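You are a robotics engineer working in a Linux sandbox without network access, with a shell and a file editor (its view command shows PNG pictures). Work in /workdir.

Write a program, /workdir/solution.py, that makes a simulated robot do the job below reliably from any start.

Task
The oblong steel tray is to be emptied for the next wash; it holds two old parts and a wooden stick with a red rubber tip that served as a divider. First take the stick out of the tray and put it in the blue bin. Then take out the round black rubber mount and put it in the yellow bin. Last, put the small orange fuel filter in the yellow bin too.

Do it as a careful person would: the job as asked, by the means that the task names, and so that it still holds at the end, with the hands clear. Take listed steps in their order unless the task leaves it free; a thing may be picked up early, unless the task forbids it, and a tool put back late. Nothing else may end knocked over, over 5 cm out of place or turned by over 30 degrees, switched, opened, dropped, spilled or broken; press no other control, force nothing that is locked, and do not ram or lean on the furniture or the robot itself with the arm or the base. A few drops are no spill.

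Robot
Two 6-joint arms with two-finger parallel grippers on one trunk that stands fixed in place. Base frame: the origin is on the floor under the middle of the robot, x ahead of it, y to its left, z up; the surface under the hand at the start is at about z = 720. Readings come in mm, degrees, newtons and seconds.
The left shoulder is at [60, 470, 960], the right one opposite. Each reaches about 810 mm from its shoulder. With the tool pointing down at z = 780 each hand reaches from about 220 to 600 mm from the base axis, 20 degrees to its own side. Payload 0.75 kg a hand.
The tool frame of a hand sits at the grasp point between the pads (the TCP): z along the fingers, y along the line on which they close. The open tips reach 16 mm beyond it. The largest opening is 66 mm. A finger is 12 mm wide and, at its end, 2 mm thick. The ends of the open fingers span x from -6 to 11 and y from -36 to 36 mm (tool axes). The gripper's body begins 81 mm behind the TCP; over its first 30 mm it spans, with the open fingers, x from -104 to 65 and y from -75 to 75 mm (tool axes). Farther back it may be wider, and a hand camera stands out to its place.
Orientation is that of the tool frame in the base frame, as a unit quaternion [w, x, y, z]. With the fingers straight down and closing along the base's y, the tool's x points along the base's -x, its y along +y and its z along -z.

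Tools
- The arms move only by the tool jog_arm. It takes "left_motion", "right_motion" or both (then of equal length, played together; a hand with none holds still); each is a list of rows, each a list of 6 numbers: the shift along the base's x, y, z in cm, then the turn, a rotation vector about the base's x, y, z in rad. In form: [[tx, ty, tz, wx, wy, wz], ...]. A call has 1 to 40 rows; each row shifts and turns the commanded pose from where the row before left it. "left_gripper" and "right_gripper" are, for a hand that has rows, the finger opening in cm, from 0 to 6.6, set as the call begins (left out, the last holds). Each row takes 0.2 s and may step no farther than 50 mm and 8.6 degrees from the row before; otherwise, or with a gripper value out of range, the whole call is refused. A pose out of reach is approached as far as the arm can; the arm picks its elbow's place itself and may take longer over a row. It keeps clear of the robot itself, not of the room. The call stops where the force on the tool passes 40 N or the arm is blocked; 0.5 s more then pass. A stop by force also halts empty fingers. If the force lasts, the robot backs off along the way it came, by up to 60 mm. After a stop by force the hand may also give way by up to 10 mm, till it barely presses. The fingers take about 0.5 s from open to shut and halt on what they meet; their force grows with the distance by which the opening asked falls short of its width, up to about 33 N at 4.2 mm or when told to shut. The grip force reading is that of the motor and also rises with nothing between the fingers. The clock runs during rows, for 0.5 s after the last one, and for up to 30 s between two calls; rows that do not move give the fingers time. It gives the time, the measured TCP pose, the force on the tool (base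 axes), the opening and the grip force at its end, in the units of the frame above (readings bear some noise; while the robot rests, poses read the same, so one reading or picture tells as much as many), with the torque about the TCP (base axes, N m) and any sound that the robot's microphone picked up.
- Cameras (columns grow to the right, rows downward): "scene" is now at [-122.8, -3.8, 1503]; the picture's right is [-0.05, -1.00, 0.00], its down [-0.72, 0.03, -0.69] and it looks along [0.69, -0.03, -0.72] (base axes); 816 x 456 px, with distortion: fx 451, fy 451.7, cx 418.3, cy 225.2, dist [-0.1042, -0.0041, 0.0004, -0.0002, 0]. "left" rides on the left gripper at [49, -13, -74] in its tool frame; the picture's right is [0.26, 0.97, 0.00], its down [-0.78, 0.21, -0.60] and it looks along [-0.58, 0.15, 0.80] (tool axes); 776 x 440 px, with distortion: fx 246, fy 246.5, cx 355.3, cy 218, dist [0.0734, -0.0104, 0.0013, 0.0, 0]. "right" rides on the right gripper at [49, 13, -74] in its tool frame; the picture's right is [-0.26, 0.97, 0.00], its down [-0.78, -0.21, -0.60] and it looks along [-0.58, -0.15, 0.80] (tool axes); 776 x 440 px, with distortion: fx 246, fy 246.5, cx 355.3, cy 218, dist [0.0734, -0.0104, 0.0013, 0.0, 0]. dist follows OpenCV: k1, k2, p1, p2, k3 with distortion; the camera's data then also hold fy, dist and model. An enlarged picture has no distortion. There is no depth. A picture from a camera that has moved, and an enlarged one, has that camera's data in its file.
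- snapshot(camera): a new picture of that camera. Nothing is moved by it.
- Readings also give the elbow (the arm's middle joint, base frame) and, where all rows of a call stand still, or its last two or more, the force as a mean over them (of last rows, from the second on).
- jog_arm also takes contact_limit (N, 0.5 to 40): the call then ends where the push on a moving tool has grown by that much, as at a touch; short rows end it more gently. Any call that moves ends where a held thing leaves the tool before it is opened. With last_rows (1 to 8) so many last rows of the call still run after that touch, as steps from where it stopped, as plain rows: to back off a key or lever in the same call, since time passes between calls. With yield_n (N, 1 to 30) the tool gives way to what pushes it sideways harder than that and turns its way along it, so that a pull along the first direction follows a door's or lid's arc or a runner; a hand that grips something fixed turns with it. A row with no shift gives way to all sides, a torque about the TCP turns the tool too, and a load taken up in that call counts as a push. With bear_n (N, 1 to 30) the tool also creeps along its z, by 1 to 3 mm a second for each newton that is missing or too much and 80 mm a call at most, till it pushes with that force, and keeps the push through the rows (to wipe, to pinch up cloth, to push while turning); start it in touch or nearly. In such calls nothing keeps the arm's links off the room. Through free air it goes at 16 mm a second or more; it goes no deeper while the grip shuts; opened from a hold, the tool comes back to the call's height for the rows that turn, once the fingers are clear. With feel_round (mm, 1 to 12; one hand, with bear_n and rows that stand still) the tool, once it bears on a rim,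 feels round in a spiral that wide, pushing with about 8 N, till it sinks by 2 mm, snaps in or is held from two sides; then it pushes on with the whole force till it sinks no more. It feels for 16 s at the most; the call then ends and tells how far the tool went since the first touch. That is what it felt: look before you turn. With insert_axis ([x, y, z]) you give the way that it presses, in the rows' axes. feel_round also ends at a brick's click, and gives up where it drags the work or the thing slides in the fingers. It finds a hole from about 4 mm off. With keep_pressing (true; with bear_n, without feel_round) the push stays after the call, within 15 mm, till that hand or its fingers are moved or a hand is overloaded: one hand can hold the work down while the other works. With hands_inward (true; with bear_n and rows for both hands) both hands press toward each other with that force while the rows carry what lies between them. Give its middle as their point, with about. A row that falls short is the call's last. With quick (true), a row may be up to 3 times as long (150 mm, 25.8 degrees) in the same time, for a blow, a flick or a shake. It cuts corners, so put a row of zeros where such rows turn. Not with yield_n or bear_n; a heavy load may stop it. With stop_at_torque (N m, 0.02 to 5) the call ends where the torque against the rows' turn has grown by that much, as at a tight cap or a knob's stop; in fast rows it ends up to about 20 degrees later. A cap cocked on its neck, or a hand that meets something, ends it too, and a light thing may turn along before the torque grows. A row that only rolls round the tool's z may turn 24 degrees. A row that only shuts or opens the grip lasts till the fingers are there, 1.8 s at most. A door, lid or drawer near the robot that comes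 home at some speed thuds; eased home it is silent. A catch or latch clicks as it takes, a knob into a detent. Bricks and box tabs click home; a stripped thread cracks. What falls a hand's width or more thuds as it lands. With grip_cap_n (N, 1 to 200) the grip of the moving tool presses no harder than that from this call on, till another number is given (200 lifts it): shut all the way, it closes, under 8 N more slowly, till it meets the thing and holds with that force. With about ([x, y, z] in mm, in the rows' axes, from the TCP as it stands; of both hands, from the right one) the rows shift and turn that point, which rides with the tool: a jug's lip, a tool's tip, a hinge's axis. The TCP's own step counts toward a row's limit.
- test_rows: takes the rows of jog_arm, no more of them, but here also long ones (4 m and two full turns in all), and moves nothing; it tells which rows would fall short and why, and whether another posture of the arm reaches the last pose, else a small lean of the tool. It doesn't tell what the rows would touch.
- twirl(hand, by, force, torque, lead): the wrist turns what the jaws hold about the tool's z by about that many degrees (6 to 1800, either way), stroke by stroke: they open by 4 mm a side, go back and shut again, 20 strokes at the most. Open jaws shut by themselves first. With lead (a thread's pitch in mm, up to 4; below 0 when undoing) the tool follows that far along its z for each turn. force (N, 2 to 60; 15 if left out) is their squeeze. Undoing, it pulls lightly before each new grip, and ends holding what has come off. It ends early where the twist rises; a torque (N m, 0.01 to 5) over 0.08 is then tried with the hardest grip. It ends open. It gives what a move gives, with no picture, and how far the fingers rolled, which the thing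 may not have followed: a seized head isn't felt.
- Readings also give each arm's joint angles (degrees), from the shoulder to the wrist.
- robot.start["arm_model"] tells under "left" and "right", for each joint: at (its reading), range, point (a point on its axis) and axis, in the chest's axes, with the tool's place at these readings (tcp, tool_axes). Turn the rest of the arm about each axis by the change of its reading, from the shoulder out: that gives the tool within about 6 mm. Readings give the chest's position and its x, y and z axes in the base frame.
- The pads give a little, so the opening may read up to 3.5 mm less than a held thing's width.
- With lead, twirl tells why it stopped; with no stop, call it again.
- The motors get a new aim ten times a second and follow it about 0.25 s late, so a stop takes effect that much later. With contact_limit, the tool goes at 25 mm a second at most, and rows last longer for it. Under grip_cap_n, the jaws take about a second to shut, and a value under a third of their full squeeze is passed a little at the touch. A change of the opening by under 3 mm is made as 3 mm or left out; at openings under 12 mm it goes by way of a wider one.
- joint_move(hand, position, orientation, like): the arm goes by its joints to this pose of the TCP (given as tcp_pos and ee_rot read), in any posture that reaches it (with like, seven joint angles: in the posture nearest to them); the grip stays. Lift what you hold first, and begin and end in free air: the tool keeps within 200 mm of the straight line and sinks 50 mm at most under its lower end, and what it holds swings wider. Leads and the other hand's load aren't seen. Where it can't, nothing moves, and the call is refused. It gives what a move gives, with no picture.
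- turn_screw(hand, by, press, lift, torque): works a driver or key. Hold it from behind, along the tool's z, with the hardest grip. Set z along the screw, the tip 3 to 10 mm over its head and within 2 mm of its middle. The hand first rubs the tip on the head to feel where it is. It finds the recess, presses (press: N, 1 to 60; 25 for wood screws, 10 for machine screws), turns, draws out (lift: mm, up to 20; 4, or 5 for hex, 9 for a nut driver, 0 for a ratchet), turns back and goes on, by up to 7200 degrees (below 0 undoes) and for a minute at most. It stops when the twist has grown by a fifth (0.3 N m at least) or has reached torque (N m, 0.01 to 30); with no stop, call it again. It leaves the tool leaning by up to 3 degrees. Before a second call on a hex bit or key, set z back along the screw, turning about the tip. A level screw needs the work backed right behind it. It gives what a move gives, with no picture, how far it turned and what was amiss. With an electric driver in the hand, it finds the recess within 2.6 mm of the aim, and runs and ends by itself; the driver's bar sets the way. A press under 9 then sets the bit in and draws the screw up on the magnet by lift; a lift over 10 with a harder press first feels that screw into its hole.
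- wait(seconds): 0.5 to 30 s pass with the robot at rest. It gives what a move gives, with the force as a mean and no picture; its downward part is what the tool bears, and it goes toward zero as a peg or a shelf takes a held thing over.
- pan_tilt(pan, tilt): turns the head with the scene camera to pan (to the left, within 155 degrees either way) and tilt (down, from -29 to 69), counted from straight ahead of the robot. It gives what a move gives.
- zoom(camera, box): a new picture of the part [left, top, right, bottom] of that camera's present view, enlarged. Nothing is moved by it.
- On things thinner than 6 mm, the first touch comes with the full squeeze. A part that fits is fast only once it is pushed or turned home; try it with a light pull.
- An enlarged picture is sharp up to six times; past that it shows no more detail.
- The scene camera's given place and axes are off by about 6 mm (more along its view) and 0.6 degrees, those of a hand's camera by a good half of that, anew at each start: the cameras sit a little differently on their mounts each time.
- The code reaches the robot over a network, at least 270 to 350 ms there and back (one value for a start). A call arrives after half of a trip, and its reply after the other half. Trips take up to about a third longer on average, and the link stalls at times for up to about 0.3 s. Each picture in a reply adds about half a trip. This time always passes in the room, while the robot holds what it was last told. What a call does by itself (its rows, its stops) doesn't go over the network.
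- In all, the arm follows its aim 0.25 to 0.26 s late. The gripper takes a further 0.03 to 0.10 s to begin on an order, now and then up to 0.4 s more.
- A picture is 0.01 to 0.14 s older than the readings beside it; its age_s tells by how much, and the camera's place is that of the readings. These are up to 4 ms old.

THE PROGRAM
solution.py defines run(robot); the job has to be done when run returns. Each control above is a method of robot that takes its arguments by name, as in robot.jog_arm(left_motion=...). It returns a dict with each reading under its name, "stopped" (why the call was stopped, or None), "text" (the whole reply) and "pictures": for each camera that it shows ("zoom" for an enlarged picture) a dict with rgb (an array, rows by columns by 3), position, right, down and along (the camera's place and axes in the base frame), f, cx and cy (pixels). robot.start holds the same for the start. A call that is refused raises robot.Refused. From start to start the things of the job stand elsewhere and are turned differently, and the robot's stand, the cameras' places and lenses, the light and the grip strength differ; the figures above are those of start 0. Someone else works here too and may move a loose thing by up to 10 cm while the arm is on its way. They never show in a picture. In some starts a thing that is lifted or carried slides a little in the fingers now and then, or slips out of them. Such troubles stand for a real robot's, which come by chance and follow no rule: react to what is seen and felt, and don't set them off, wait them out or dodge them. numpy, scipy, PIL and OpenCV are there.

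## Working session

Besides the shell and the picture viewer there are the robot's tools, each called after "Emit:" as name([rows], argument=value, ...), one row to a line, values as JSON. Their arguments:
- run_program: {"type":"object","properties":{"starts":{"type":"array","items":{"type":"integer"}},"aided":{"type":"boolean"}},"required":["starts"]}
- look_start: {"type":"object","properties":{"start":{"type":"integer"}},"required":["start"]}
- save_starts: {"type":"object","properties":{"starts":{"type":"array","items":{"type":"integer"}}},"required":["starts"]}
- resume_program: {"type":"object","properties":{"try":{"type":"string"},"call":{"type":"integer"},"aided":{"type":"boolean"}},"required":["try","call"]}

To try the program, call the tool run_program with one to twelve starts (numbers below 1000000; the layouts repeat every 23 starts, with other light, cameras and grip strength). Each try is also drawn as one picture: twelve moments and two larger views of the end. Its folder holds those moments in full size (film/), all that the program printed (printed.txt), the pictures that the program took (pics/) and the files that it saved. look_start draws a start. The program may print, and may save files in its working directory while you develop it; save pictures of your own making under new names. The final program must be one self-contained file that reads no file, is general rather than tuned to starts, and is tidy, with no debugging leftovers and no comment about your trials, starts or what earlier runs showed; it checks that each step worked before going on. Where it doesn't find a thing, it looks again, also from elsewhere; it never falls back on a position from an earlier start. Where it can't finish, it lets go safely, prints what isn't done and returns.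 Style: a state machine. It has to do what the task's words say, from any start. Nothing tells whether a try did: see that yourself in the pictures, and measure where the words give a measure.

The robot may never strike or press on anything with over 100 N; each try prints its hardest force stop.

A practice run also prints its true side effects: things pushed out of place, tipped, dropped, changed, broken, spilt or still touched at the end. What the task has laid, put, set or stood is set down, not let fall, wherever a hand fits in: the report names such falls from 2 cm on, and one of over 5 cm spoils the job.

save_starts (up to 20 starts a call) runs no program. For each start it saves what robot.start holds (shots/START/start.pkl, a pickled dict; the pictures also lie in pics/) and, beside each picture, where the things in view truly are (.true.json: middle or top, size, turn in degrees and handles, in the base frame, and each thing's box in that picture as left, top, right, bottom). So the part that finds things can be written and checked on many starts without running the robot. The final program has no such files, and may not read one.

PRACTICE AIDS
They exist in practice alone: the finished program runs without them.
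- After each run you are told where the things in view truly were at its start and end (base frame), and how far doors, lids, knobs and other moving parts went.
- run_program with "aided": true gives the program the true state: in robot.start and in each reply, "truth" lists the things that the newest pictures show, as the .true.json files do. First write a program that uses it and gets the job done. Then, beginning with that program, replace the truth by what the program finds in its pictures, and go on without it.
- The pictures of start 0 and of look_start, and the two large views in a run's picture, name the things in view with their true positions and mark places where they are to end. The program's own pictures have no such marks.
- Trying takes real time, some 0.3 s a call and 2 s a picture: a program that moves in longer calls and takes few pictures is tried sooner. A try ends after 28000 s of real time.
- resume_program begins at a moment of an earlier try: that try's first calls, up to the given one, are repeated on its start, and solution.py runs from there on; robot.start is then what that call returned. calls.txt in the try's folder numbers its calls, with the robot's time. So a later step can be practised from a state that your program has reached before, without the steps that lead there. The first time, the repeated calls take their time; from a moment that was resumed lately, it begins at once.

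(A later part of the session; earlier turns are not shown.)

Emit:
run_program(starts=[0,1,2,3,4,5,6,7,8,9,10,11], aided=true)

```text
start 0: the program ran to its end; ended at 90 s after 51 calls; force stops 0; side effects: none; picture: runs/008_start0/film.png
truly, at the start (base frame, mm): lapping stick middle [467.0, 84.0, 733.0], turned -90.0 degrees; parts bin middle [318.0, -219.0, 782.0], turned -1.0 degrees; rubber engine mount middle [471.0, 21.0, 744.0], turned -90.0 degrees; parts bin middle [471.0, 406.0, 782.0], turned -18.0 degrees; orange fuel filter middle [387.0, 29.0, 733.0], turned -90.0 degrees; steel wash tray middle [420.0, 60.0, 741.0], turned -90.0 degrees; T-handle scraper middle [782.0, 99.0, 914.0], turned 177.0 degrees; cylinder head middle [800.0, 233.0, 960.0], turned -90.0 degrees
truly, at the end (base frame, mm): lapping stick middle [368.0, 68.0, 733.0], turned 125.0 degrees; parts bin middle [318.0, -219.0, 782.0], turned -1.0 degrees; rubber engine mount middle [474.0, 17.0, 744.0], turned -90.0 degrees; parts bin middle [471.0, 406.0, 782.0], turned -18.0 degrees; orange fuel filter middle [389.0, 27.0, 734.0], turned -89.0 degrees; steel wash tray middle [424.0, 54.0, 741.0], turned -90.0 degrees; T-handle scraper middle [782.0, 99.0, 914.0], turned 177.0 degrees; cream-handled pick middle [785.0, 73.0, 913.0], turned -6.0 degrees; narrow oily rag middle [767.0, -104.0, 901.0], its own corners [[691.0, -115.0, 887.0], [762.0, -181.0, 896.0], [837.0, -97.0, 921.0], [763.0, -31.0, 916.0]], 76% lying open; cylinder head middle [800.0, 233.0, 960.0], turned -90.0 degrees; low wooden stool middle [832.0, 193.0, 815.0], turned -90.0 degrees
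survey: a move was refused (row 12 steps farther than a row can; nothing moved)
survey: a move was refused (row 12 steps farther than a row can; nothing moved)
survey: a move was refused (row 12 steps farther than a row can; nothing moved)
survey: a move was refused (row 12 steps farther than a row can; nothing moved)
survey: a move was refused (row 12 steps farther than a row can; nothing moved)
survey: a move was refused (row 12 steps farther than a row can; nothing moved)
survey: a move was refused (row 12 steps farther than a row can; nothing moved)
survey: a move was refused (row 12 steps farther than a row can; nothing moved)
survey: a move was refused (row 12 steps farther than a row can; nothing moved)
survey: a move was refused (row 12 steps farther than a row can; nothing moved)
survey: a move was refused (row 12 steps farther than a row can; nothing moved)
give_up: a move was refused (row 12 steps farther than a row can; nothing moved)
Not done: the stick is not in the blue bin.
Not done: the rubber mount is not in the yellow bin.
Not done: the fuel filter is not in the yellow bin.
t=90 calls=39 picks=1

start 1: the program ran to its end; ended at 413 s after 193 calls; force stops 0; side effects: none; picture: runs/008_start1/film.png
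truly, at the start (base frame, mm): lapping stick middle [517.0, 134.0, 733.0], turned -90.0 degrees; parts bin middle [371.0, -102.0, 782.0], turned -77.0 degrees; rubber engine mount middle [521.0, 71.0, 744.0], turned -90.0 degrees; parts bin middle [548.0, 360.0, 782.0], turned -175.0 degrees; orange fuel filter middle [437.0, 79.0, 733.0], turned -90.0 degrees; steel wash tray middle [470.0, 110.0, 741.0], turned -90.0 degrees
truly, at the end (base frame, mm): lapping stick middle [370.0, -113.0, 733.0], turned 87.0 degrees; parts bin middle [371.0, -102.0, 783.0], turned -76.0 degrees; rubber engine mount middle [572.0, 364.0, 744.0], turned -52.0 degrees; parts bin middle [550.0, 360.0, 782.0], turned -175.0 degrees; orange fuel filter middle [516.0, 361.0, 734.0], turned 99.0 degrees
align: the stick is no longer where it was
approach: a move was refused (row 14 steps farther than a row can; nothing moved)
The stick is in the blue bin.
align: the rubber mount is no longer where it was
The rubber mount is in the yellow bin.
The fuel filter is in the yellow bin.
Done: the stick is in the blue bin, the mount and the filter are in the yellow bin.
t=413 calls=192 picks=4

start 2: the program ran to its end; ended at 94 s after 52 calls; force stops 0; side effects: none; picture: runs/008_start2/film.png
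truly, at the start (base frame, mm): lapping stick middle [517.0, 84.0, 733.0], turned -90.0 degrees; parts bin middle [431.0, -178.0, 782.0], turned 88.0 degrees; rubber engine mount middle [521.0, 21.0, 744.0], turned -90.0 degrees; parts bin middle [512.0, 348.0, 782.0], turned 95.0 degrees; orange fuel filter middle [437.0, 29.0, 733.0], turned -90.0 degrees; steel wash tray middle [470.0, 60.0, 741.0], turned -90.0 degrees; T-handle scraper middle [832.0, 99.0, 914.0], turned 177.0 degrees
truly, at the end (base frame, mm): lapping stick middle [411.0, 56.0, 733.0], turned 134.0 degrees; parts bin middle [431.0, -178.0, 782.0], turned 88.0 degrees; rubber engine mount middle [520.0, 23.0, 744.0], turned -90.0 degrees; parts bin middle [512.0, 348.0, 782.0], turned 95.0 degrees; orange fuel filter middle [436.0, 29.0, 734.0], turned -90.0 degrees; steel wash tray middle [468.0, 62.0, 741.0], turned -90.0 degrees; T-handle scraper middle [832.0, 99.0, 914.0], turned 177.0 degrees; cream-handled pick middle [835.0, 73.0, 913.0], turned -6.0 degrees; narrow oily rag middle [817.0, -104.0, 901.0], its own corners [[741.0, -115.0, 887.0], [812.0, -181.0, 896.0], [887.0, -97.0, 921.0], [813.0, -31.0, 916.0]], 76% lying open; cylinder head middle [850.0, 233.0, 960.0], turned -90.0 degrees; low wooden stool middle [882.0, 193.0, 815.0], turned -90.0 degrees
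survey: a move was refused (row 12 steps farther than a row can; nothing moved)
survey: a move was refused (row 12 steps farther than a row can; nothing moved)
survey: a move was refused (row 12 steps farther than a row can; nothing moved)
survey: a move was refused (row 12 steps farther than a row can; nothing moved)
survey: a move was refused (row 12 steps farther than a row can; nothing moved)
survey: a move was refused (row 12 steps farther than a row can; nothing moved)
survey: a move was refused (row 12 steps farther than a row can; nothing moved)
survey: a move was refused (row 12 steps farther than a row can; nothing moved)
survey: a move was refused (row 12 steps farther than a row can; nothing moved)
survey: a move was refused (row 12 steps farther than a row can; nothing moved)
survey: a move was refused (row 12 steps farther than a row can; nothing moved)
give_up: a move was refused (row 12 steps farther than a row can; nothing moved)
Not done: the stick is not in the blue bin.
Not done: the rubber mount is not in the yellow bin.
Not done: the fuel filter is not in the yellow bin.
t=94 calls=40 picks=1

start 3: the program ran to its end; ended at 688 s after 356 calls; force stops 0; side effects: none; picture: runs/008_start3/film.png
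truly, at the start (base frame, mm): lapping stick middle [467.0, 84.0, 733.0], turned -90.0 degrees; parts bin middle [399.0, -193.0, 782.0], turned -118.0 degrees; rubber engine mount middle [471.0, 21.0, 744.0], turned -90.0 degrees; parts bin middle [457.0, 411.0, 782.0], turned 122.0 degrees; orange fuel filter middle [387.0, 29.0, 733.0], turned -90.0 degrees; steel wash tray middle [420.0, 60.0, 741.0], turned -90.0 degrees
truly, at the end (base frame, mm): lapping stick middle [355.0, -232.0, 733.0], turned -106.0 degrees; parts bin middle [351.0, -245.0, 783.0], turned -119.0 degrees; rubber engine mount middle [462.0, 383.0, 744.0], turned -75.0 degrees; parts bin middle [458.0, 411.0, 783.0], turned 122.0 degrees; orange fuel filter middle [388.0, 27.0, 734.0], turned -90.0 degrees
truly, parts that move: scooter wheel turns from 0 (shut) to 360 (open) degrees: 0 at the start, 0 to 0 on the way, 0 at the end
align: the stick is no longer where it was
lower: the blue bin has been moved
The stick is in the blue bin.
approach: the hand does not see the rubber mount
approach: the hand does not see the rubber mount
approach: the hand does not see the rubber mount
approach: the hand does not see the rubber mount
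approach: the hand does not see the rubber mount
approach: the hand does not see the rubber mount
approach: the hand does not see the rubber mount
approach: the hand does not see the rubber mount
approach: the hand does not see the rubber mount
approach: the hand does not see the rubber mount
approach: the hand does not see the rubber mount
Not done: the rubber mount is not in the yellow bin.
Not done: the fuel filter is not in the yellow bin.
t=688 calls=356 picks=3

start 4: the program ran to its end; ended at 91 s after 54 calls; force stops 0; side effects: none; picture: runs/008_start4/film.png
truly, at the start (base frame, mm): lapping stick middle [467.0, 84.0, 733.0], turned -90.0 degrees; parts bin middle [386.0, -285.0, 782.0], turned -147.0 degrees; rubber engine mount middle [471.0, 21.0, 744.0], turned -90.0 degrees; parts bin middle [338.0, 312.0, 782.0], turned 173.0 degrees; orange fuel filter middle [387.0, 29.0, 733.0], turned -90.0 degrees; steel wash tray middle [420.0, 60.0, 741.0], turned -90.0 degrees; T-handle scraper middle [782.0, 99.0, 914.0], turned 177.0 degrees; cylinder head middle [800.0, 233.0, 960.0], turned -90.0 degrees; cream-handled pick middle [785.0, 73.0, 913.0], turned -6.0 degrees; split pin middle [677.0, 155.0, 721.0], turned -152.0 degrees; small rag middle [748.0, -203.0, 898.0], its own corners [[687.0, -173.0, 891.0], [709.0, -247.0, 877.0], [809.0, -234.0, 909.0], [790.0, -155.0, 901.0]], 79% lying open; narrow oily rag middle [767.0, -104.0, 901.0], its own corners [[691.0, -115.0, 887.0], [762.0, -181.0, 896.0], [837.0, -97.0, 921.0], [763.0, -31.0, 916.0]], 76% lying open
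truly, at the end (base frame, mm): lapping stick middle [381.0, 52.0, 733.0], turned 130.0 degrees; parts bin middle [386.0, -285.0, 782.0], turned -147.0 degrees; rubber engine mount middle [474.0, 15.0, 744.0], turned -90.0 degrees; parts bin middle [338.0, 312.0, 782.0], turned 173.0 degrees; orange fuel filter middle [389.0, 24.0, 734.0], turned -88.0 degrees; steel wash tray middle [423.0, 52.0, 741.0], turned -90.0 degrees; T-handle scraper middle [782.0, 99.0, 914.0], turned 177.0 degrees; cream-handled pick middle [785.0, 73.0, 913.0], turned -6.0 degrees; narrow oily rag middle [767.0, -104.0, 901.0], its own corners [[691.0, -115.0, 887.0], [762.0, -181.0, 896.0], [837.0, -97.0, 921.0], [763.0, -31.0, 916.0]], 76% lying open; cylinder head middle [800.0, 233.0, 960.0], turned -90.0 degrees; low wooden stool middle [832.0, 193.0, 815.0], turned -90.0 degrees; small rag middle [748.0, -203.0, 898.0], its own corners [[687.0, -173.0, 891.0], [709.0, -247.0, 877.0], [809.0, -234.0, 909.0], [790.0, -155.0, 901.0]], 79% lying open
survey: a move was refused (row 12 steps farther than a row can; nothing moved)
survey: a move was refused (row 12 steps farther than a row can; nothing moved)
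survey: a move was refused (row 12 steps farther than a row can; nothing moved)
survey: a move was refused (row 12 steps farther than a row can; nothing moved)
survey: a move was refused (row 12 steps farther than a row can; nothing moved)
survey: a move was refused (row 12 steps farther than a row can; nothing moved)
survey: a move was refused (row 12 steps farther than a row can; nothing moved)
survey: a move was refused (row 12 steps farther than a row can; nothing moved)
survey: a move was refused (row 12 steps farther than a row can; nothing moved)
survey: a move was refused (row 12 steps farther than a row can; nothing moved)
survey: a move was refused (row 12 steps farther than a row can; nothing moved)
give_up: a move was refused (row 12 steps farther than a row can; nothing moved)
Not done: the stick is not in the blue bin.
Not done: the rubber mount is not in the yellow bin.
Not done: the fuel filter is not in the yellow bin.
t=90 calls=42 picks=1

start 5: the program ran to its end; ended at 324 s after 163 calls; force stops 0; side effects: none; picture: runs/008_start5/film.png
truly, at the start (base frame, mm): lapping stick middle [517.0, 84.0, 733.0], turned -90.0 degrees; parts bin middle [416.0, -207.0, 782.0], turned 178.0 degrees; rubber engine mount middle [521.0, 21.0, 744.0], turned -90.0 degrees; parts bin middle [530.0, 280.0, 782.0], turned 81.0 degrees; orange fuel filter middle [437.0, 29.0, 733.0], turned -90.0 degrees; steel wash tray middle [470.0, 60.0, 741.0], turned -90.0 degrees
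truly, at the end (base frame, mm): lapping stick middle [440.0, -214.0, 733.0], turned -156.0 degrees; parts bin middle [416.0, -207.0, 783.0], turned 178.0 degrees; rubber engine mount middle [543.0, 248.0, 744.0], turned -118.0 degrees; parts bin middle [532.0, 279.0, 782.0], turned 81.0 degrees; orange fuel filter middle [544.0, 305.0, 734.0], turned -1.0 degrees
The stick is in the blue bin.
The rubber mount is in the yellow bin.
The fuel filter is in the yellow bin.
Done: the stick is in the blue bin, the mount and the filter are in the yellow bin.
t=324 calls=163 picks=4

start 6: the program ran to its end; ended at 341 s after 170 calls; force stops 0; side effects: none; picture: runs/008_start6/film.png
truly, at the start (base frame, mm): lapping stick middle [467.0, 84.0, 733.0], turned -90.0 degrees; parts bin middle [321.0, -268.0, 782.0], turned -164.0 degrees; rubber engine mount middle [471.0, 21.0, 744.0], turned -90.0 degrees; parts bin middle [515.0, 322.0, 782.0], turned 131.0 degrees; orange fuel filter middle [387.0, 29.0, 733.0], turned -90.0 degrees; steel wash tray middle [420.0, 60.0, 741.0], turned -90.0 degrees; T-handle scraper middle [782.0, 99.0, 914.0], turned 177.0 degrees; cylinder head middle [800.0, 233.0, 960.0], turned -90.0 degrees; small rag middle [748.0, -203.0, 898.0], its own corners [[687.0, -173.0, 891.0], [709.0, -247.0, 877.0], [809.0, -234.0, 909.0], [790.0, -155.0, 901.0]], 79% lying open; narrow oily rag middle [767.0, -104.0, 901.0], its own corners [[691.0, -115.0, 887.0], [762.0, -181.0, 896.0], [837.0, -97.0, 921.0], [763.0, -31.0, 916.0]], 76% lying open
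truly, at the end (base frame, mm): lapping stick middle [339.0, -256.0, 733.0], turned -145.0 degrees; parts bin middle [321.0, -268.0, 783.0], turned -164.0 degrees; rubber engine mount middle [528.0, 305.0, 744.0], turned -75.0 degrees; parts bin middle [519.0, 320.0, 782.0], turned 131.0 degrees; orange fuel filter middle [549.0, 381.0, 734.0], turned 26.0 degrees
truly, parts that move: scooter wheel turns from 0 (shut) to 360 (open) degrees: 0 at the start, 0 to 0 on the way, 0 at the end
The stick is in the blue bin.
The rubber mount is in the yellow bin.
The fuel filter is in the yellow bin.
Done: the stick is in the blue bin, the mount and the filter are in the yellow bin.
t=341 calls=170 picks=4

start 7: the program ran to its end; ended at 258 s after 138 calls; force stops 0; side effects: none; picture: runs/008_start7/film.png
truly, at the start (base frame, mm): lapping stick middle [517.0, 84.0, 733.0], turned -90.0 degrees; parts bin middle [509.0, -255.0, 782.0], turned 132.0 degrees; rubber engine mount middle [521.0, 21.0, 744.0], turned -90.0 degrees; parts bin middle [358.0, 277.0, 782.0], turned 109.0 degrees; orange fuel filter middle [437.0, 29.0, 733.0], turned -90.0 degrees; steel wash tray middle [470.0, 60.0, 741.0], turned -90.0 degrees
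truly, at the end (base frame, mm): lapping stick middle [521.0, -258.0, 733.0], turned -70.0 degrees; parts bin middle [509.0, -255.0, 783.0], turned 132.0 degrees; rubber engine mount middle [382.0, 259.0, 744.0], turned -97.0 degrees; parts bin middle [361.0, 274.0, 783.0], turned 109.0 degrees; orange fuel filter middle [437.0, 29.0, 734.0], turned -90.0 degrees; steel wash tray middle [470.0, 60.0, 741.0], turned -90.0 degrees; split pin middle [727.0, 155.0, 721.0], turned -152.0 degrees; T-handle scraper middle [832.0, 99.0, 914.0], turned 177.0 degrees
The stick is in the blue bin.
The rubber mount is in the yellow bin.
survey: a move was refused (row 6 steps farther than a row can; nothing moved)
survey: a move was refused (row 6 steps farther than a row can; nothing moved)
survey: a move was refused (row 6 steps farther than a row can; nothing moved)
survey: a move was refused (row 6 steps farther than a row can; nothing moved)
survey: a move was refused (row 6 steps farther than a row can; nothing moved)
survey: a move was refused (row 6 steps farther than a row can; nothing moved)
survey: a move was refused (row 6 steps farther than a row can; nothing moved)
survey: a move was refused (row 6 steps farther than a row can; nothing moved)
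survey: a move was refused (row 6 steps farther than a row can; nothing moved)
survey: a move was refused (row 6 steps farther than a row can; nothing moved)
survey: a move was refused (row 6 steps farther than a row can; nothing moved)
give_up: a move was refused (row 6 steps farther than a row can; nothing moved)
Not done: the fuel filter is not in the yellow bin.
t=257 calls=126 picks=3

start 8: the program ran to its end; ended at 248 s after 127 calls; force stops 0; side effects: none; picture: runs/008_start8/film.png
truly, at the start (base frame, mm): lapping stick middle [467.0, 34.0, 733.0], turned -90.0 degrees; parts bin middle [396.0, -235.0, 782.0], turned -105.0 degrees; rubber engine mount middle [471.0, -29.0, 744.0], turned -90.0 degrees; parts bin middle [433.0, 290.0, 782.0], turned 70.0 degrees; orange fuel filter middle [387.0, -21.0, 733.0], turned -90.0 degrees; steel wash tray middle [420.0, 10.0, 741.0], turned -90.0 degrees
truly, at the end (base frame, mm): lapping stick middle [396.0, -223.0, 733.0], turned -91.0 degrees; parts bin middle [396.0, -235.0, 783.0], turned -105.0 degrees; rubber engine mount middle [427.0, 260.0, 744.0], turned -128.0 degrees; parts bin middle [435.0, 289.0, 783.0], turned 71.0 degrees; orange fuel filter middle [490.0, 294.0, 734.0], turned -38.0 degrees; hammer middle [329.0, 726.0, 738.0], turned 113.0 degrees
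The stick is in the blue bin.
The rubber mount is in the yellow bin.
The fuel filter is in the yellow bin.
Done: the stick is in the blue bin, the mount and the filter are in the yellow bin.
t=248 calls=127 picks=3

start 9: the program ran to its end; ended at 347 s after 165 calls; force stops 0; side effects: none; picture: runs/008_start9/film.png
truly, at the start (base frame, mm): lapping stick middle [517.0, 134.0, 733.0], turned -90.0 degrees; parts bin middle [476.0, -246.0, 782.0], turned 2.0 degrees; rubber engine mount middle [521.0, 71.0, 744.0], turned -90.0 degrees; parts bin middle [443.0, 330.0, 782.0], turned 85.0 degrees; orange fuel filter middle [437.0, 79.0, 733.0], turned -90.0 degrees; steel wash tray middle [470.0, 110.0, 741.0], turned -90.0 degrees
truly, at the end (base frame, mm): lapping stick middle [475.0, 130.0, 733.0], turned -90.0 degrees; parts bin middle [476.0, -246.0, 782.0], turned 2.0 degrees; rubber engine mount middle [524.0, 65.0, 744.0], turned -90.0 degrees; parts bin middle [443.0, 330.0, 782.0], turned 85.0 degrees; orange fuel filter middle [440.0, 75.0, 734.0], turned -90.0 degrees
lower: the tray has been moved
lower: the tray is not to be seen
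lower: the tray is not to be seen
lower: the tray has been moved
lower: the tray has been moved
lower: the tray has been moved
lower: the tray has been moved
lower: the tray is not to be seen
lower: the tray is not to be seen
lower: the tray is not to be seen
lower: the tray is not to be seen
Not done: the stick is not in the blue bin.
Not done: the rubber mount is not in the yellow bin.
Not done: the fuel filter is not in the yellow bin.
t=346 calls=165 picks=1

start 10: the program ran to its end; ended at 99 s after 57 calls; force stops 0; side effects: none; picture: runs/008_start10/film.png
truly, at the start (base frame, mm): lapping stick middle [467.0, 84.0, 733.0], turned -90.0 degrees; parts bin middle [351.0, -266.0, 782.0], turned -157.0 degrees; rubber engine mount middle [471.0, 21.0, 744.0], turned -90.0 degrees; parts bin middle [425.0, 409.0, 782.0], turned -63.0 degrees; orange fuel filter middle [387.0, 29.0, 733.0], turned -90.0 degrees; steel wash tray middle [420.0, 60.0, 741.0], turned -90.0 degrees; T-handle scraper middle [782.0, 99.0, 914.0], turned 177.0 degrees; cylinder head middle [800.0, 233.0, 960.0], turned -90.0 degrees
truly, at the end (base frame, mm): lapping stick middle [366.0, 53.0, 733.0], turned 132.0 degrees; parts bin middle [351.0, -266.0, 782.0], turned -157.0 degrees; rubber engine mount middle [471.0, 17.0, 744.0], turned -90.0 degrees; parts bin middle [425.0, 409.0, 782.0], turned -63.0 degrees; orange fuel filter middle [388.0, 23.0, 734.0], turned -90.0 degrees; steel wash tray middle [420.0, 56.0, 741.0], turned -90.0 degrees; T-handle scraper middle [782.0, 99.0, 914.0], turned 177.0 degrees; cream-handled pick middle [785.0, 73.0, 913.0], turned -6.0 degrees; narrow oily rag middle [767.0, -104.0, 901.0], its own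 corners [[691.0, -115.0, 887.0], [762.0, -181.0, 896.0], [837.0, -97.0, 921.0], [763.0, -31.0, 916.0]], 76% lying open; cylinder head middle [800.0, 233.0, 960.0], turned -90.0 degrees; small rag middle [748.0, -203.0, 898.0], its own corners [[687.0, -173.0, 891.0], [709.0, -247.0, 877.0], [809.0, -234.0, 909.0], [790.0, -155.0, 901.0]], 79% lying open; low wooden stool middle [832.0, 193.0, 815.0], turned -90.0 degrees
survey: a move was refused (row 11 steps farther than a row can; nothing moved)
survey: a move was refused (row 11 steps farther than a row can; nothing moved)
survey: a move was refused (row 11 steps farther than a row can; nothing moved)
survey: a move was refused (row 11 steps farther than a row can; nothing moved)
survey: a move was refused (row 11 steps farther than a row can; nothing moved)
survey: a move was refused (row 11 steps farther than a row can; nothing moved)
survey: a move was refused (row 11 steps farther than a row can; nothing moved)
survey: a move was refused (row 11 steps farther than a row can; nothing moved)
survey: a move was refused (row 11 steps farther than a row can; nothing moved)
survey: a move was refused (row 11 steps farther than a row can; nothing moved)
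survey: a move was refused (row 11 steps farther than a row can; nothing moved)
give_up: a move was refused (row 11 steps farther than a row can; nothing moved)
Not done: the stick is not in the blue bin.
Not done: the rubber mount is not in the yellow bin.
Not done: the fuel filter is not in the yellow bin.
t=98 calls=45 picks=1

start 11: the program ran to its end; ended at 249 s after 136 calls; force stops 0; side effects: none; picture: runs/008_start11/film.png
truly, at the start (base frame, mm): lapping stick middle [467.0, 84.0, 733.0], turned -90.0 degrees; parts bin middle [474.0, -204.0, 782.0], turned -69.0 degrees; rubber engine mount middle [471.0, 21.0, 744.0], turned -90.0 degrees; parts bin middle [367.0, 312.0, 782.0], turned -103.0 degrees; orange fuel filter middle [387.0, 29.0, 733.0], turned -90.0 degrees; steel wash tray middle [420.0, 60.0, 741.0], turned -90.0 degrees; T-handle scraper middle [782.0, 99.0, 914.0], turned 177.0 degrees; small rag middle [748.0, -203.0, 898.0], its own corners [[687.0, -173.0, 891.0], [709.0, -247.0, 877.0], [809.0, -234.0, 909.0], [790.0, -155.0, 901.0]], 79% lying open; narrow oily rag middle [767.0, -104.0, 901.0], its own corners [[691.0, -115.0, 887.0], [762.0, -181.0, 896.0], [837.0, -97.0, 921.0], [763.0, -31.0, 916.0]], 76% lying open
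truly, at the end (base frame, mm): lapping stick middle [479.0, -211.0, 733.0], turned -80.0 degrees; parts bin middle [475.0, -204.0, 783.0], turned -69.0 degrees; rubber engine mount middle [354.0, 288.0, 744.0], turned -117.0 degrees; parts bin middle [369.0, 310.0, 783.0], turned -103.0 degrees; orange fuel filter middle [388.0, 27.0, 734.0], turned -89.0 degrees; steel wash tray middle [421.0, 56.0, 741.0], turned -90.0 degrees; split pin middle [677.0, 155.0, 721.0], turned -152.0 degrees; T-handle scraper middle [782.0, 99.0, 914.0], turned 177.0 degrees; cylinder head middle [800.0, 233.0, 960.0], turned -90.0 degrees
The stick is in the blue bin.
The rubber mount is in the yellow bin.
survey: a move was refused (row 10 steps farther than a row can; nothing moved)
survey: a move was refused (row 10 steps farther than a row can; nothing moved)
survey: a move was refused (row 10 steps farther than a row can; nothing moved)
survey: a move was refused (row 10 steps farther than a row can; nothing moved)
survey: a move was refused (row 10 steps farther than a row can; nothing moved)
survey: a move was refused (row 10 steps farther than a row can; nothing moved)
survey: a move was refused (row 10 steps farther than a row can; nothing moved)
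survey: a move was refused (row 10 steps farther than a row can; nothing moved)
survey: a move was refused (row 10 steps farther than a row can; nothing moved)
survey: a move was refused (row 10 steps farther than a row can; nothing moved)
survey: a move was refused (row 10 steps farther than a row can; nothing moved)
give_up: a move was refused (row 10 steps farther than a row can; nothing moved)
Not done: the fuel filter is not in the yellow bin.
t=248 calls=124 picks=3
```

```bash
cd /workdir && ls && wc -l src/*.py harness.py && cat src/a_head.py src/b_see.py
```

```text
__pycache__
binfit.py
build.sh
calib.py
col.py
dev.py
fric.py
grid.py
harness.py
lib.py
lst.py
main.py
mont.py
pics
rect.py
runs
shots
solution.py
src
start0
summ.py
t_fing.py
t_geo.py
t_hand.py
t_lag.py
t_lag2.py
t_plan.py
t_scene.py
t_shape.py
v
vlog.py
   70 src/a_head.py
  295 src/b_see.py
  261 src/c_arm.py
  131 src/d_plan.py
  291 src/e_job.py
   75 harness.py
 1123 total
"""Empty the wash tray: the stick into the blue bin, then the mount and the filter into the yellow one.

The scene camera maps the tray, the bins and the things. The arm readings are off by
millimetres and degrees, so each hand finds its true pose in that map with its own camera.
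Lengths are in mm and angles in radians, in the base frame unless said otherwise.
"""
import cv2
import numpy as np
from scipy.spatial.transform import Rotation

TABLE = 720.0
FLOOR = 724.0                     # inside the tray or a bin
BENCH = np.array([[200.0, -620.0], [720.0, 700.0]])
UP = np.array([0.0, 0.0, 1.0])
DEGREE = np.pi / 180

rng = np.random.default_rng(0)


# ---------------------------------------------------------------- geometry

def unit(v):
    return v / (np.linalg.norm(v, axis=-1, keepdims=True) + 1e-9)


def dot(a, b):
    return (a * b).sum(-1)


def turn(vector):
    return Rotation.from_rotvec(vector).as_matrix()


def turn_vector(matrix):
    return Rotation.from_matrix(matrix).as_rotvec()


def turn_z(angle):
    return turn(np.multiply.outer(angle, UP))


def wrap(angle):
    return (angle + np.pi) % (2 * np.pi) - np.pi


def carried(points, origin, axes):
    """Points given in one frame, or in a batch of frames, as points of the base frame."""
    return points @ np.swapaxes(axes, -1, -2) + origin[..., None, :]


def at_height(xy, z):
    return np.concatenate([xy, np.broadcast_to(z, xy.shape[:-1])[..., None]], -1)


def lattice(*ranges):
    return np.stack(np.meshgrid(*ranges, indexing="ij"), -1).reshape(-1, len(ranges)).astype(float)


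def maximise(score, seeds, spread, rounds=24, size=300, keep=30):
    """Evolve a batch of guesses; returns the best one and its score."""
    guesses, marks = seeds, np.concatenate([score(part) for part in np.array_split(seeds, len(seeds) // 1000 + 1)])
    for k in range(rounds):
        order = np.argsort(-marks)[:keep]
        a, b, c = guesses[order][rng.integers(len(order), size=(3, size))]
        noise = rng.normal(size=a.shape) * spread * 0.03 ** (k / rounds) * rng.random((size, 1))
        fresh = a + noise + (b - c) * rng.uniform(-0.8, 0.9, (size, 1)).clip(0)
        guesses, marks = np.vstack([guesses[order], fresh]), np.r_[marks[order], score(fresh)]
    return guesses[marks.argmax()], marks.max()


# ---------------------------------------------------------------- pictures

def ramp(value, zero, one):
    return np.clip((value - zero) / (one - zero), 0, 1)


def colour_cast(rgb):
    """The tint that a camera gives to grey surfaces."""
    pixels = cv2.blur(rgb, (5, 5))[::4, ::4].reshape(-1, 3).astype(np.float32)
    top, low = pixels.max(1), pixels.min(1)
    grey = pixels[(top - low < 0.25 * top) & (top > 60) & (top < 240)]
    return np.median(grey / grey.mean(1, keepdims=True), 0) if len(grey) > 100 else np.ones(3, np.float32)


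class View:
    """A picture as layers that are high where a colour is, and the camera that took it."""

    def __init__(self, picture, cast):
        self.eye = np.array(picture["position"], float)
        self.axes = turn(turn_vector(np.array([picture["right"], picture["down"], picture["along"]]).T))
        self.lens = np.array([[picture["f"], 0, picture["cx"]],
                              [0, picture.get("fy", picture["f"]), picture["cy"]], [0, 0, 1.0]])
        self.dist = np.array(picture.get("dist", np.zeros(5)), float)
        self.rgb = picture["rgb"]
        rgb = cv2.GaussianBlur(self.rgb.astype(np.float32), (0, 0), 1.0) / cast
        hue, _, value = cv2.split(cv2.cvtColor(rgb, cv2.COLOR_RGB2HSV))
        purity = (value - rgb.min(2)) / (value + 6)
        hue = np.where(hue > 300, hue - 360, hue)
        light = np.log(rgb.mean(2) + 6)
        self.layers = {
            "light": light,
            "dark": -light,
            "steel": ramp(value, 110, 190) * ramp(purity, 0.25, 0.15),
            "black": ramp(value, 110, 70) * ramp(purity, 0.65, 0.45),
            "blue": ramp(abs(hue - 224), 26, 18) * ramp(purity, 0.25, 0.45),
            "yellow": ramp(abs(hue - 47), 20, 13) * ramp(purity + 0.2 * ramp(value, 190, 240), 0.35, 0.55),
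            "wood": ramp(abs(hue - 20), 36, 26) * ramp(purity, 0.1, 0.3),
            "red": ramp(abs(hue), 22, 12) * ramp(purity, 0.25, 0.45),
            "orange": ramp(hue, 12, 20) * ramp(hue, 50, 36) * ramp(purity, 0.3, 0.58),
        }

    def project(self, points):
        """Pixels of points; NaN for those that the lens cannot take in."""
        x, y, z = np.moveaxis(((points - self.eye) @ self.axes).astype(np.float32), -1, 0)
        z = np.where((z > 5) & (x * x + y * y < 4.5 * z * z), z, np.nan)
        x, y = x / z, y / z
        k1, k2, p1, p2 = self.dist[:4].astype(np.float32)
        r2 = x * x + y * y
        swell = 1 + r2 * (k1 + k2 * r2) + 2 * (p1 * y + p2 * x)
        (fx, _, cx), (_, fy, cy) = self.lens[:2].astype(np.float32)
        return np.stack([fx * (x * swell + p2 * r2) + cx, fy * (y * swell + p1 * r2) + cy], -1)

    def sample(self, layer, points):
        """The layer where a batch of point sets shows; NaN where they are out of sight."""
        pixels = np.nan_to_num(self.project(points), nan=-9.0)
        return cv2.remap(self.layers[layer], pixels, None, cv2.INTER_LINEAR, borderValue=np.nan)

    def contrast(self, layer, points, normals, reaches, full=1.0):
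        """Up to 1 where the layer falls by `full` across an outline, probed at these distances in turn."""
        step = np.resize(reaches, points.shape[-2])[:, None] * normals
        return np.clip((self.sample(layer, points - step) - self.sample(layer, points + step)) / full, -0.5, 1)

    def scatter(self, layer, height, region, count):
        """Level poses (x, y, angle) in a region, drawn from where the layer is high."""
        spots = rng.uniform(*region, (100, 600, 2))
        weights = np.nan_to_num(self.sample(layer, at_height(spots, height))).ravel().astype(float) + 1e-6
        picks = rng.choice(weights.size, count, p=weights / weights.sum())
        return np.c_[spots.reshape(-1, 2)[picks], rng.uniform(-np.pi, np.pi, count)]

    def hide(self, points, margin):
        """Blank out the hull of these points, widened by some pixels."""
        pixels = self.project(points)
        pixels = pixels[np.isfinite(pixels[:, 0])]
        if len(pixels) > 2:
            hull = cv2.convexHull(pixels).astype(np.int32)
            mask = cv2.fillConvexPoly(np.zeros(self.rgb.shape[:2], np.uint8), hull, 1)
            cv2.polylines(mask, [hull], True, 1, 2 * margin)
            for layer in self.layers.values():
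                layer[mask > 0] = np.nan

    def move(self, old, new):
        """Carry the camera along from one pose of what bears it to another."""
        change = new[1] @ old[1].T
        self.eye, self.axes = new[0] + change @ (self.eye - old[0]), change @ self.axes


def seen_mean(values, least=1):
    """Mean of what was seen; fewer than `least` seen values are made up with zeros."""
    return np.nansum(values, -1) / np.maximum(np.isfinite(values).sum(-1), least)


# ---------------------------------------------------------------- what stands on the bench

class Vessel:
    """The tray or a bin. Its pose is (x, y, angle), with its own y axis along its length."""

    pose, mark = None, 0.0

    def frame(self, poses=None):
        poses = self.pose if poses is None else poses
        return at_height(poses[..., :2], TABLE), turn_z(poses[..., 2])

    def local(self, points):
        origin, axes = self.frame()
        return (points - origin) @ axes

    def holds(self, point):
        return bool((abs(self.local(point)[:2]) < self.HALF).all())

    def region(self):
        corners = carried(lattice([-1, 1], [-1, 1], [0]) * [*self.HALF, 0], *self.frame())[:, :2]
        return np.array([corners.min(0), corners.max(0)])

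    def differs_from(self, pose):
        change = self.pose - pose
        return np.linalg.norm(change[:2]) > 10 or abs(wrap(2 * change[2])) / 2 > 5 * DEGREE

    def find(self, view):
        """Look for it all over the bench; tells whether it was found. The best fit of each place is kept."""
        def score(poses):
            frame = self.frame(poses)
            points, normals = self.outline(frame, view.eye)
            drawn = np.isfinite(points[..., 0]).sum(-1)
            inside = view.sample(self.layer, carried(self.INSIDE, *frame))
            return np.nansum(self.match(view, points, normals), -1) / drawn + 0.3 * seen_mean(inside, 10)

        known = self.pose is not None
        seeds = view.scatter(self.layer, TABLE + self.HEIGHT / 2, BENCH, 5000)
        if known:
            seeds[0] = self.pose
        rough = maximise(score, seeds, [20, 20, 0.3])[0]
        spread = np.array([12, 12, 0.06])
        fits = [maximise(score, rough + UP * flip + rng.normal(size=(1000, 3)) * spread, spread / 2, rounds=14)
                for flip in np.arange(4) * np.pi]
        pose, mark = max(fits, key=lambda fit: fit[1] + (0.05 * np.cos(fit[0][2] - self.pose[2]) if known else 0))
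        if mark > 0.6 and (not known or mark > self.mark or self.differs_from(pose)):
            self.pose, self.mark = pose, mark
        return mark > 0.6


class Tray(Vessel):
    name, layer = "tray", "steel"
    HALF, HEIGHT, CORNER = np.array([100.0, 155.5]), 42.0, 34.0
    INSIDE = lattice(np.linspace(-55, 55, 4), np.linspace(-100, 100, 6), [20])

    def outline(self, frame, eye):
        """The outer edge of the rim, and the normals there."""
        angles = np.linspace(0, 2 * np.pi, 160, endpoint=False)
        around = np.c_[np.cos(angles), np.sin(angles)] * self.HALF * 1.2
        core = np.clip(around, self.CORNER - self.HALF, self.HALF - self.CORNER)
        normals = unit(around - core)
        points = at_height(core + normals * self.CORNER, self.HEIGHT - 1)
        return carried(points, *frame), at_height(normals, 0) @ np.swapaxes(frame[1], -1, -2)

    def match(self, view, points, normals):
        """The rim is a band that is lighter than what lies on either side of it."""
        outer = view.contrast("light", points, normals, [1.5, 3, 5, 2, 7, 30], 0.4)
        inner = view.contrast("light", points - 9 * normals, -normals, [2, 4.5], 0.3)
        return 0.65 * outer + 0.35 * inner

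    def walls(self, local):
        """Height of its walls at these points of its own frame; 0 where there is none."""
        gap = np.linalg.norm(np.maximum(abs(local[..., :2]) - (self.HALF - self.CORNER), 0), axis=-1) - self.CORNER
        return np.where((gap < 0) & (gap > -24), TABLE + self.HEIGHT * ramp(gap, -25, -10), 0)


class Bin(Vessel):
    """An open box whose front wall, toward its own -y, is cut down to a lip."""

    HALF, HEIGHT, LIP = np.array([75.0, 116.0]), 125.0, 67.0
    INSIDE = lattice([-45, 0, 45], np.linspace(-70, 90, 4), [25, 95])

    def __init__(self, colour):
        self.name, self.layer = colour + " bin", colour
        cube = [[np.roll(v, along) for v in ([t, a, b], [0, a, 0], [0, 0, b])]
                for along, count in enumerate((8, 12, 6)) for a, b in lattice([-1, 1], [-1, 1])
                for t in np.linspace(-0.88, 0.88, count)]
        spots, *self.faces = np.array(cube).transpose(1, 0, 2)
        x, y, z = spots.T
        z = np.where((y == -1) & (z == 1), self.LIP, (z + 1) / 2 * self.HEIGHT)
        width, rear, front = (np.interp(z, [0, self.LIP, self.HEIGHT], sizes)
                              for sizes in ([71, 73, 75], [114.5, 115.5, 116.5], [113, 115, 110]))
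        self.edges = np.c_[x * width, (y + 1) / 2 * (front + rear) - front, z]

    def outline(self, frame, eye):
        """Points on the edges that bound it as seen from the eye; NaN on the other edges."""
        points = carried(self.edges, *frame)
        a, b = (face @ np.swapaxes(frame[1], -1, -2) for face in self.faces)
        toward_a, toward_b = dot(a, eye - points)[..., None], dot(b, eye - points)[..., None]
        normals = unit(a * abs(toward_b) + b * abs(toward_a))
        return np.where(toward_a * toward_b < 0, points, np.nan), normals

    def match(self, view, points, normals):
        return view.contrast(self.layer, points, normals, [2, 4, 9, 3, 18])

    def walls(self, local):
        x, y = abs(local[..., 0]), local[..., 1]
        within = (x < self.HALF[0]) & (abs(y) < self.HALF[1])
        full = (x > self.HALF[0] - 6) | (y > self.HALF[1] - 13)
        return within * np.where(full, TABLE + self.HEIGHT, (y < 8 - self.HALF[1]) * (TABLE + self.LIP))


class Thing:
    """A turned body: `profile` lists its radius along its axis. It lies, or stands on an end."""

    def __init__(self, name, target, profile, grips, layer, body, sure, full=1.0, tip=None, bore=None):
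        self.name, self.target, self.grips, self.sure = name, target, grips, sure
        self.layer, self.body, self.full, self.tip, self.bore = layer, body, full, tip, bore
        self.stations, self.radii = np.array(profile, float).T
        self.length, self.radius = np.ptp(self.stations), self.radii.max()
        self.centre = self.axis = None

    def radius_at(self, station):
        return np.interp(station, self.stations, self.radii)

    @property
    def standing(self):
        return abs(self.axis[2]) > 0.7

    def resting(self, poses, standing):
        """Centres and axes for level poses (x, y, angle)."""
        if standing:
            return at_height(poses[..., :2], FLOOR + self.length / 2), np.broadcast_to(UP, poses.shape)
        return at_height(poses[..., :2], FLOOR + self.radius - 1), turn_z(poses[..., 2])[..., 0]

    def surface(self, centre, axis):
        """Points all over it."""
        side = unit(np.cross(axis, [0.3, 0.5, 0.8]))
        stations = np.linspace(*self.stations[[0, -1]], int(self.length / 6) + 1)
        station, angle, depth = lattice(stations, np.arange(8) * np.pi / 4, [1] if self.radius < 15 else [0.5, 1]).T
        radius = self.radius_at(station) * depth
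        local = np.c_[station, radius * np.cos(angle), radius * np.sin(angle)]
        return carried(local, centre, np.stack([axis, side, np.cross(axis, side)], -1))

    def outline(self, centres, axes, eye):
        """Points that bound it as seen from the eye, and the normals there, for a batch of poses."""
        centres, axes = centres[:, None], axes[:, None]
        toward = unit(eye - centres)
        side = unit(np.cross(axes, toward))
        count = 32 if self.radius > 15 else 12
        angles = (np.arange(count)[:, None] + 0.5) * 2 * np.pi / count
        around = np.cos(angles) * side + np.sin(angles) * np.cross(toward, side)
        along = dot(around, axes)[..., None]
        ring = (along * self.stations + np.sqrt(1.0001 - along ** 2) * self.radii).argmax(-1)[..., None]
        points = [centres + self.stations[ring] * axes + self.radii[ring] * unit(around - along * axes)]
        normals = [around]
        stations = np.linspace(self.stations[0] + 4, self.stations[-1] - 4, 5 + int(self.length / 16))[:, None]
        for sign in (1, -1):
            points.append(centres + stations * axes + sign * self.radius_at(stations) * side)
            normals.append(np.broadcast_to(sign * side, points[-1].shape))
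        if self.bore:
            radial = np.cos(angles[::2]) * side + np.sin(angles[::2]) * np.cross(axes, side)
            points.append(centres + np.sign(dot(axes, toward))[..., None] * axes * self.length / 2 + self.bore * radial)
            normals.append(radial)
        return np.concatenate(points, 1), np.concatenate(normals, 1)

    def match(self, view, centres, axes):
        """Near 1 where its outline and its colours are both in the picture."""
        points, normals = self.outline(centres, axes, view.eye)
        edges = view.contrast(self.layer, points, normals, [1.2, 2.5, 5], self.full)
        inside = view.sample(self.body, centres[:, None] + 0.6 * (points - centres[:, None]))
        least = (0.6 if self.tip else 0.9) * points.shape[1]
        mark = 0.7 * seen_mean(edges, least) + 0.3 * seen_mean(inside, least)
        if self.tip:
            stations = self.stations[0] + np.array([[3], [8], [13], [18], [28], [34]])
            tint = view.sample(self.tip, centres[:, None] + stations * axes[:, None])
            mark += 0.15 * (seen_mean(tint[:, :4]) - seen_mean(tint[:, 4:]))
        return mark

    def find(self, view, region):
        """Its best fit in a region, as (mark, centre, axis)."""
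        fits = []
        squat = self.length < 2 * self.radius
        for standing in {False, squat}:
            def score(poses):
                astray = np.linalg.norm(poses[:, :2] - poses[:, :2].clip(*region), axis=1)
                return self.match(view, *self.resting(poses, standing)) - 0.01 * astray

            seeds = view.scatter(self.body, FLOOR + self.radius, region, 4000)
            pose, mark = maximise(score, seeds, [8, 8, 15 / self.length])
            fits.append((mark - 0.08 * (standing != squat), *self.resting(pose, standing)))
        return max(fits, key=lambda fit: fit[0])


def things_of_the_job(blue, yellow):
    return [
        Thing("stick", blue, grips=(-50, 50), layer="wood", body="wood", tip="red", sure=0.7,
              profile=[(-90, 10.5), (-86, 10), (-82, 6.5), (-66, 6), (-10, 8), (40, 8), (86, 5), (90, 3)]),
        Thing("rubber mount", yellow, grips=(0, 0), layer="dark", body="black", full=0.3, bore=7.5, sure=0.7,
              profile=[(-20, 23.5), (-16.5, 27), (16.5, 27), (20, 23.5)]),
        Thing("fuel filter", yellow, grips=(-7, -4), layer="orange", body="orange", sure=0.55,
              profile=[(-16, 6), (-12, 9.5), (1, 9.5), (6, 5.5), (16, 4.5)]),
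    ]
```

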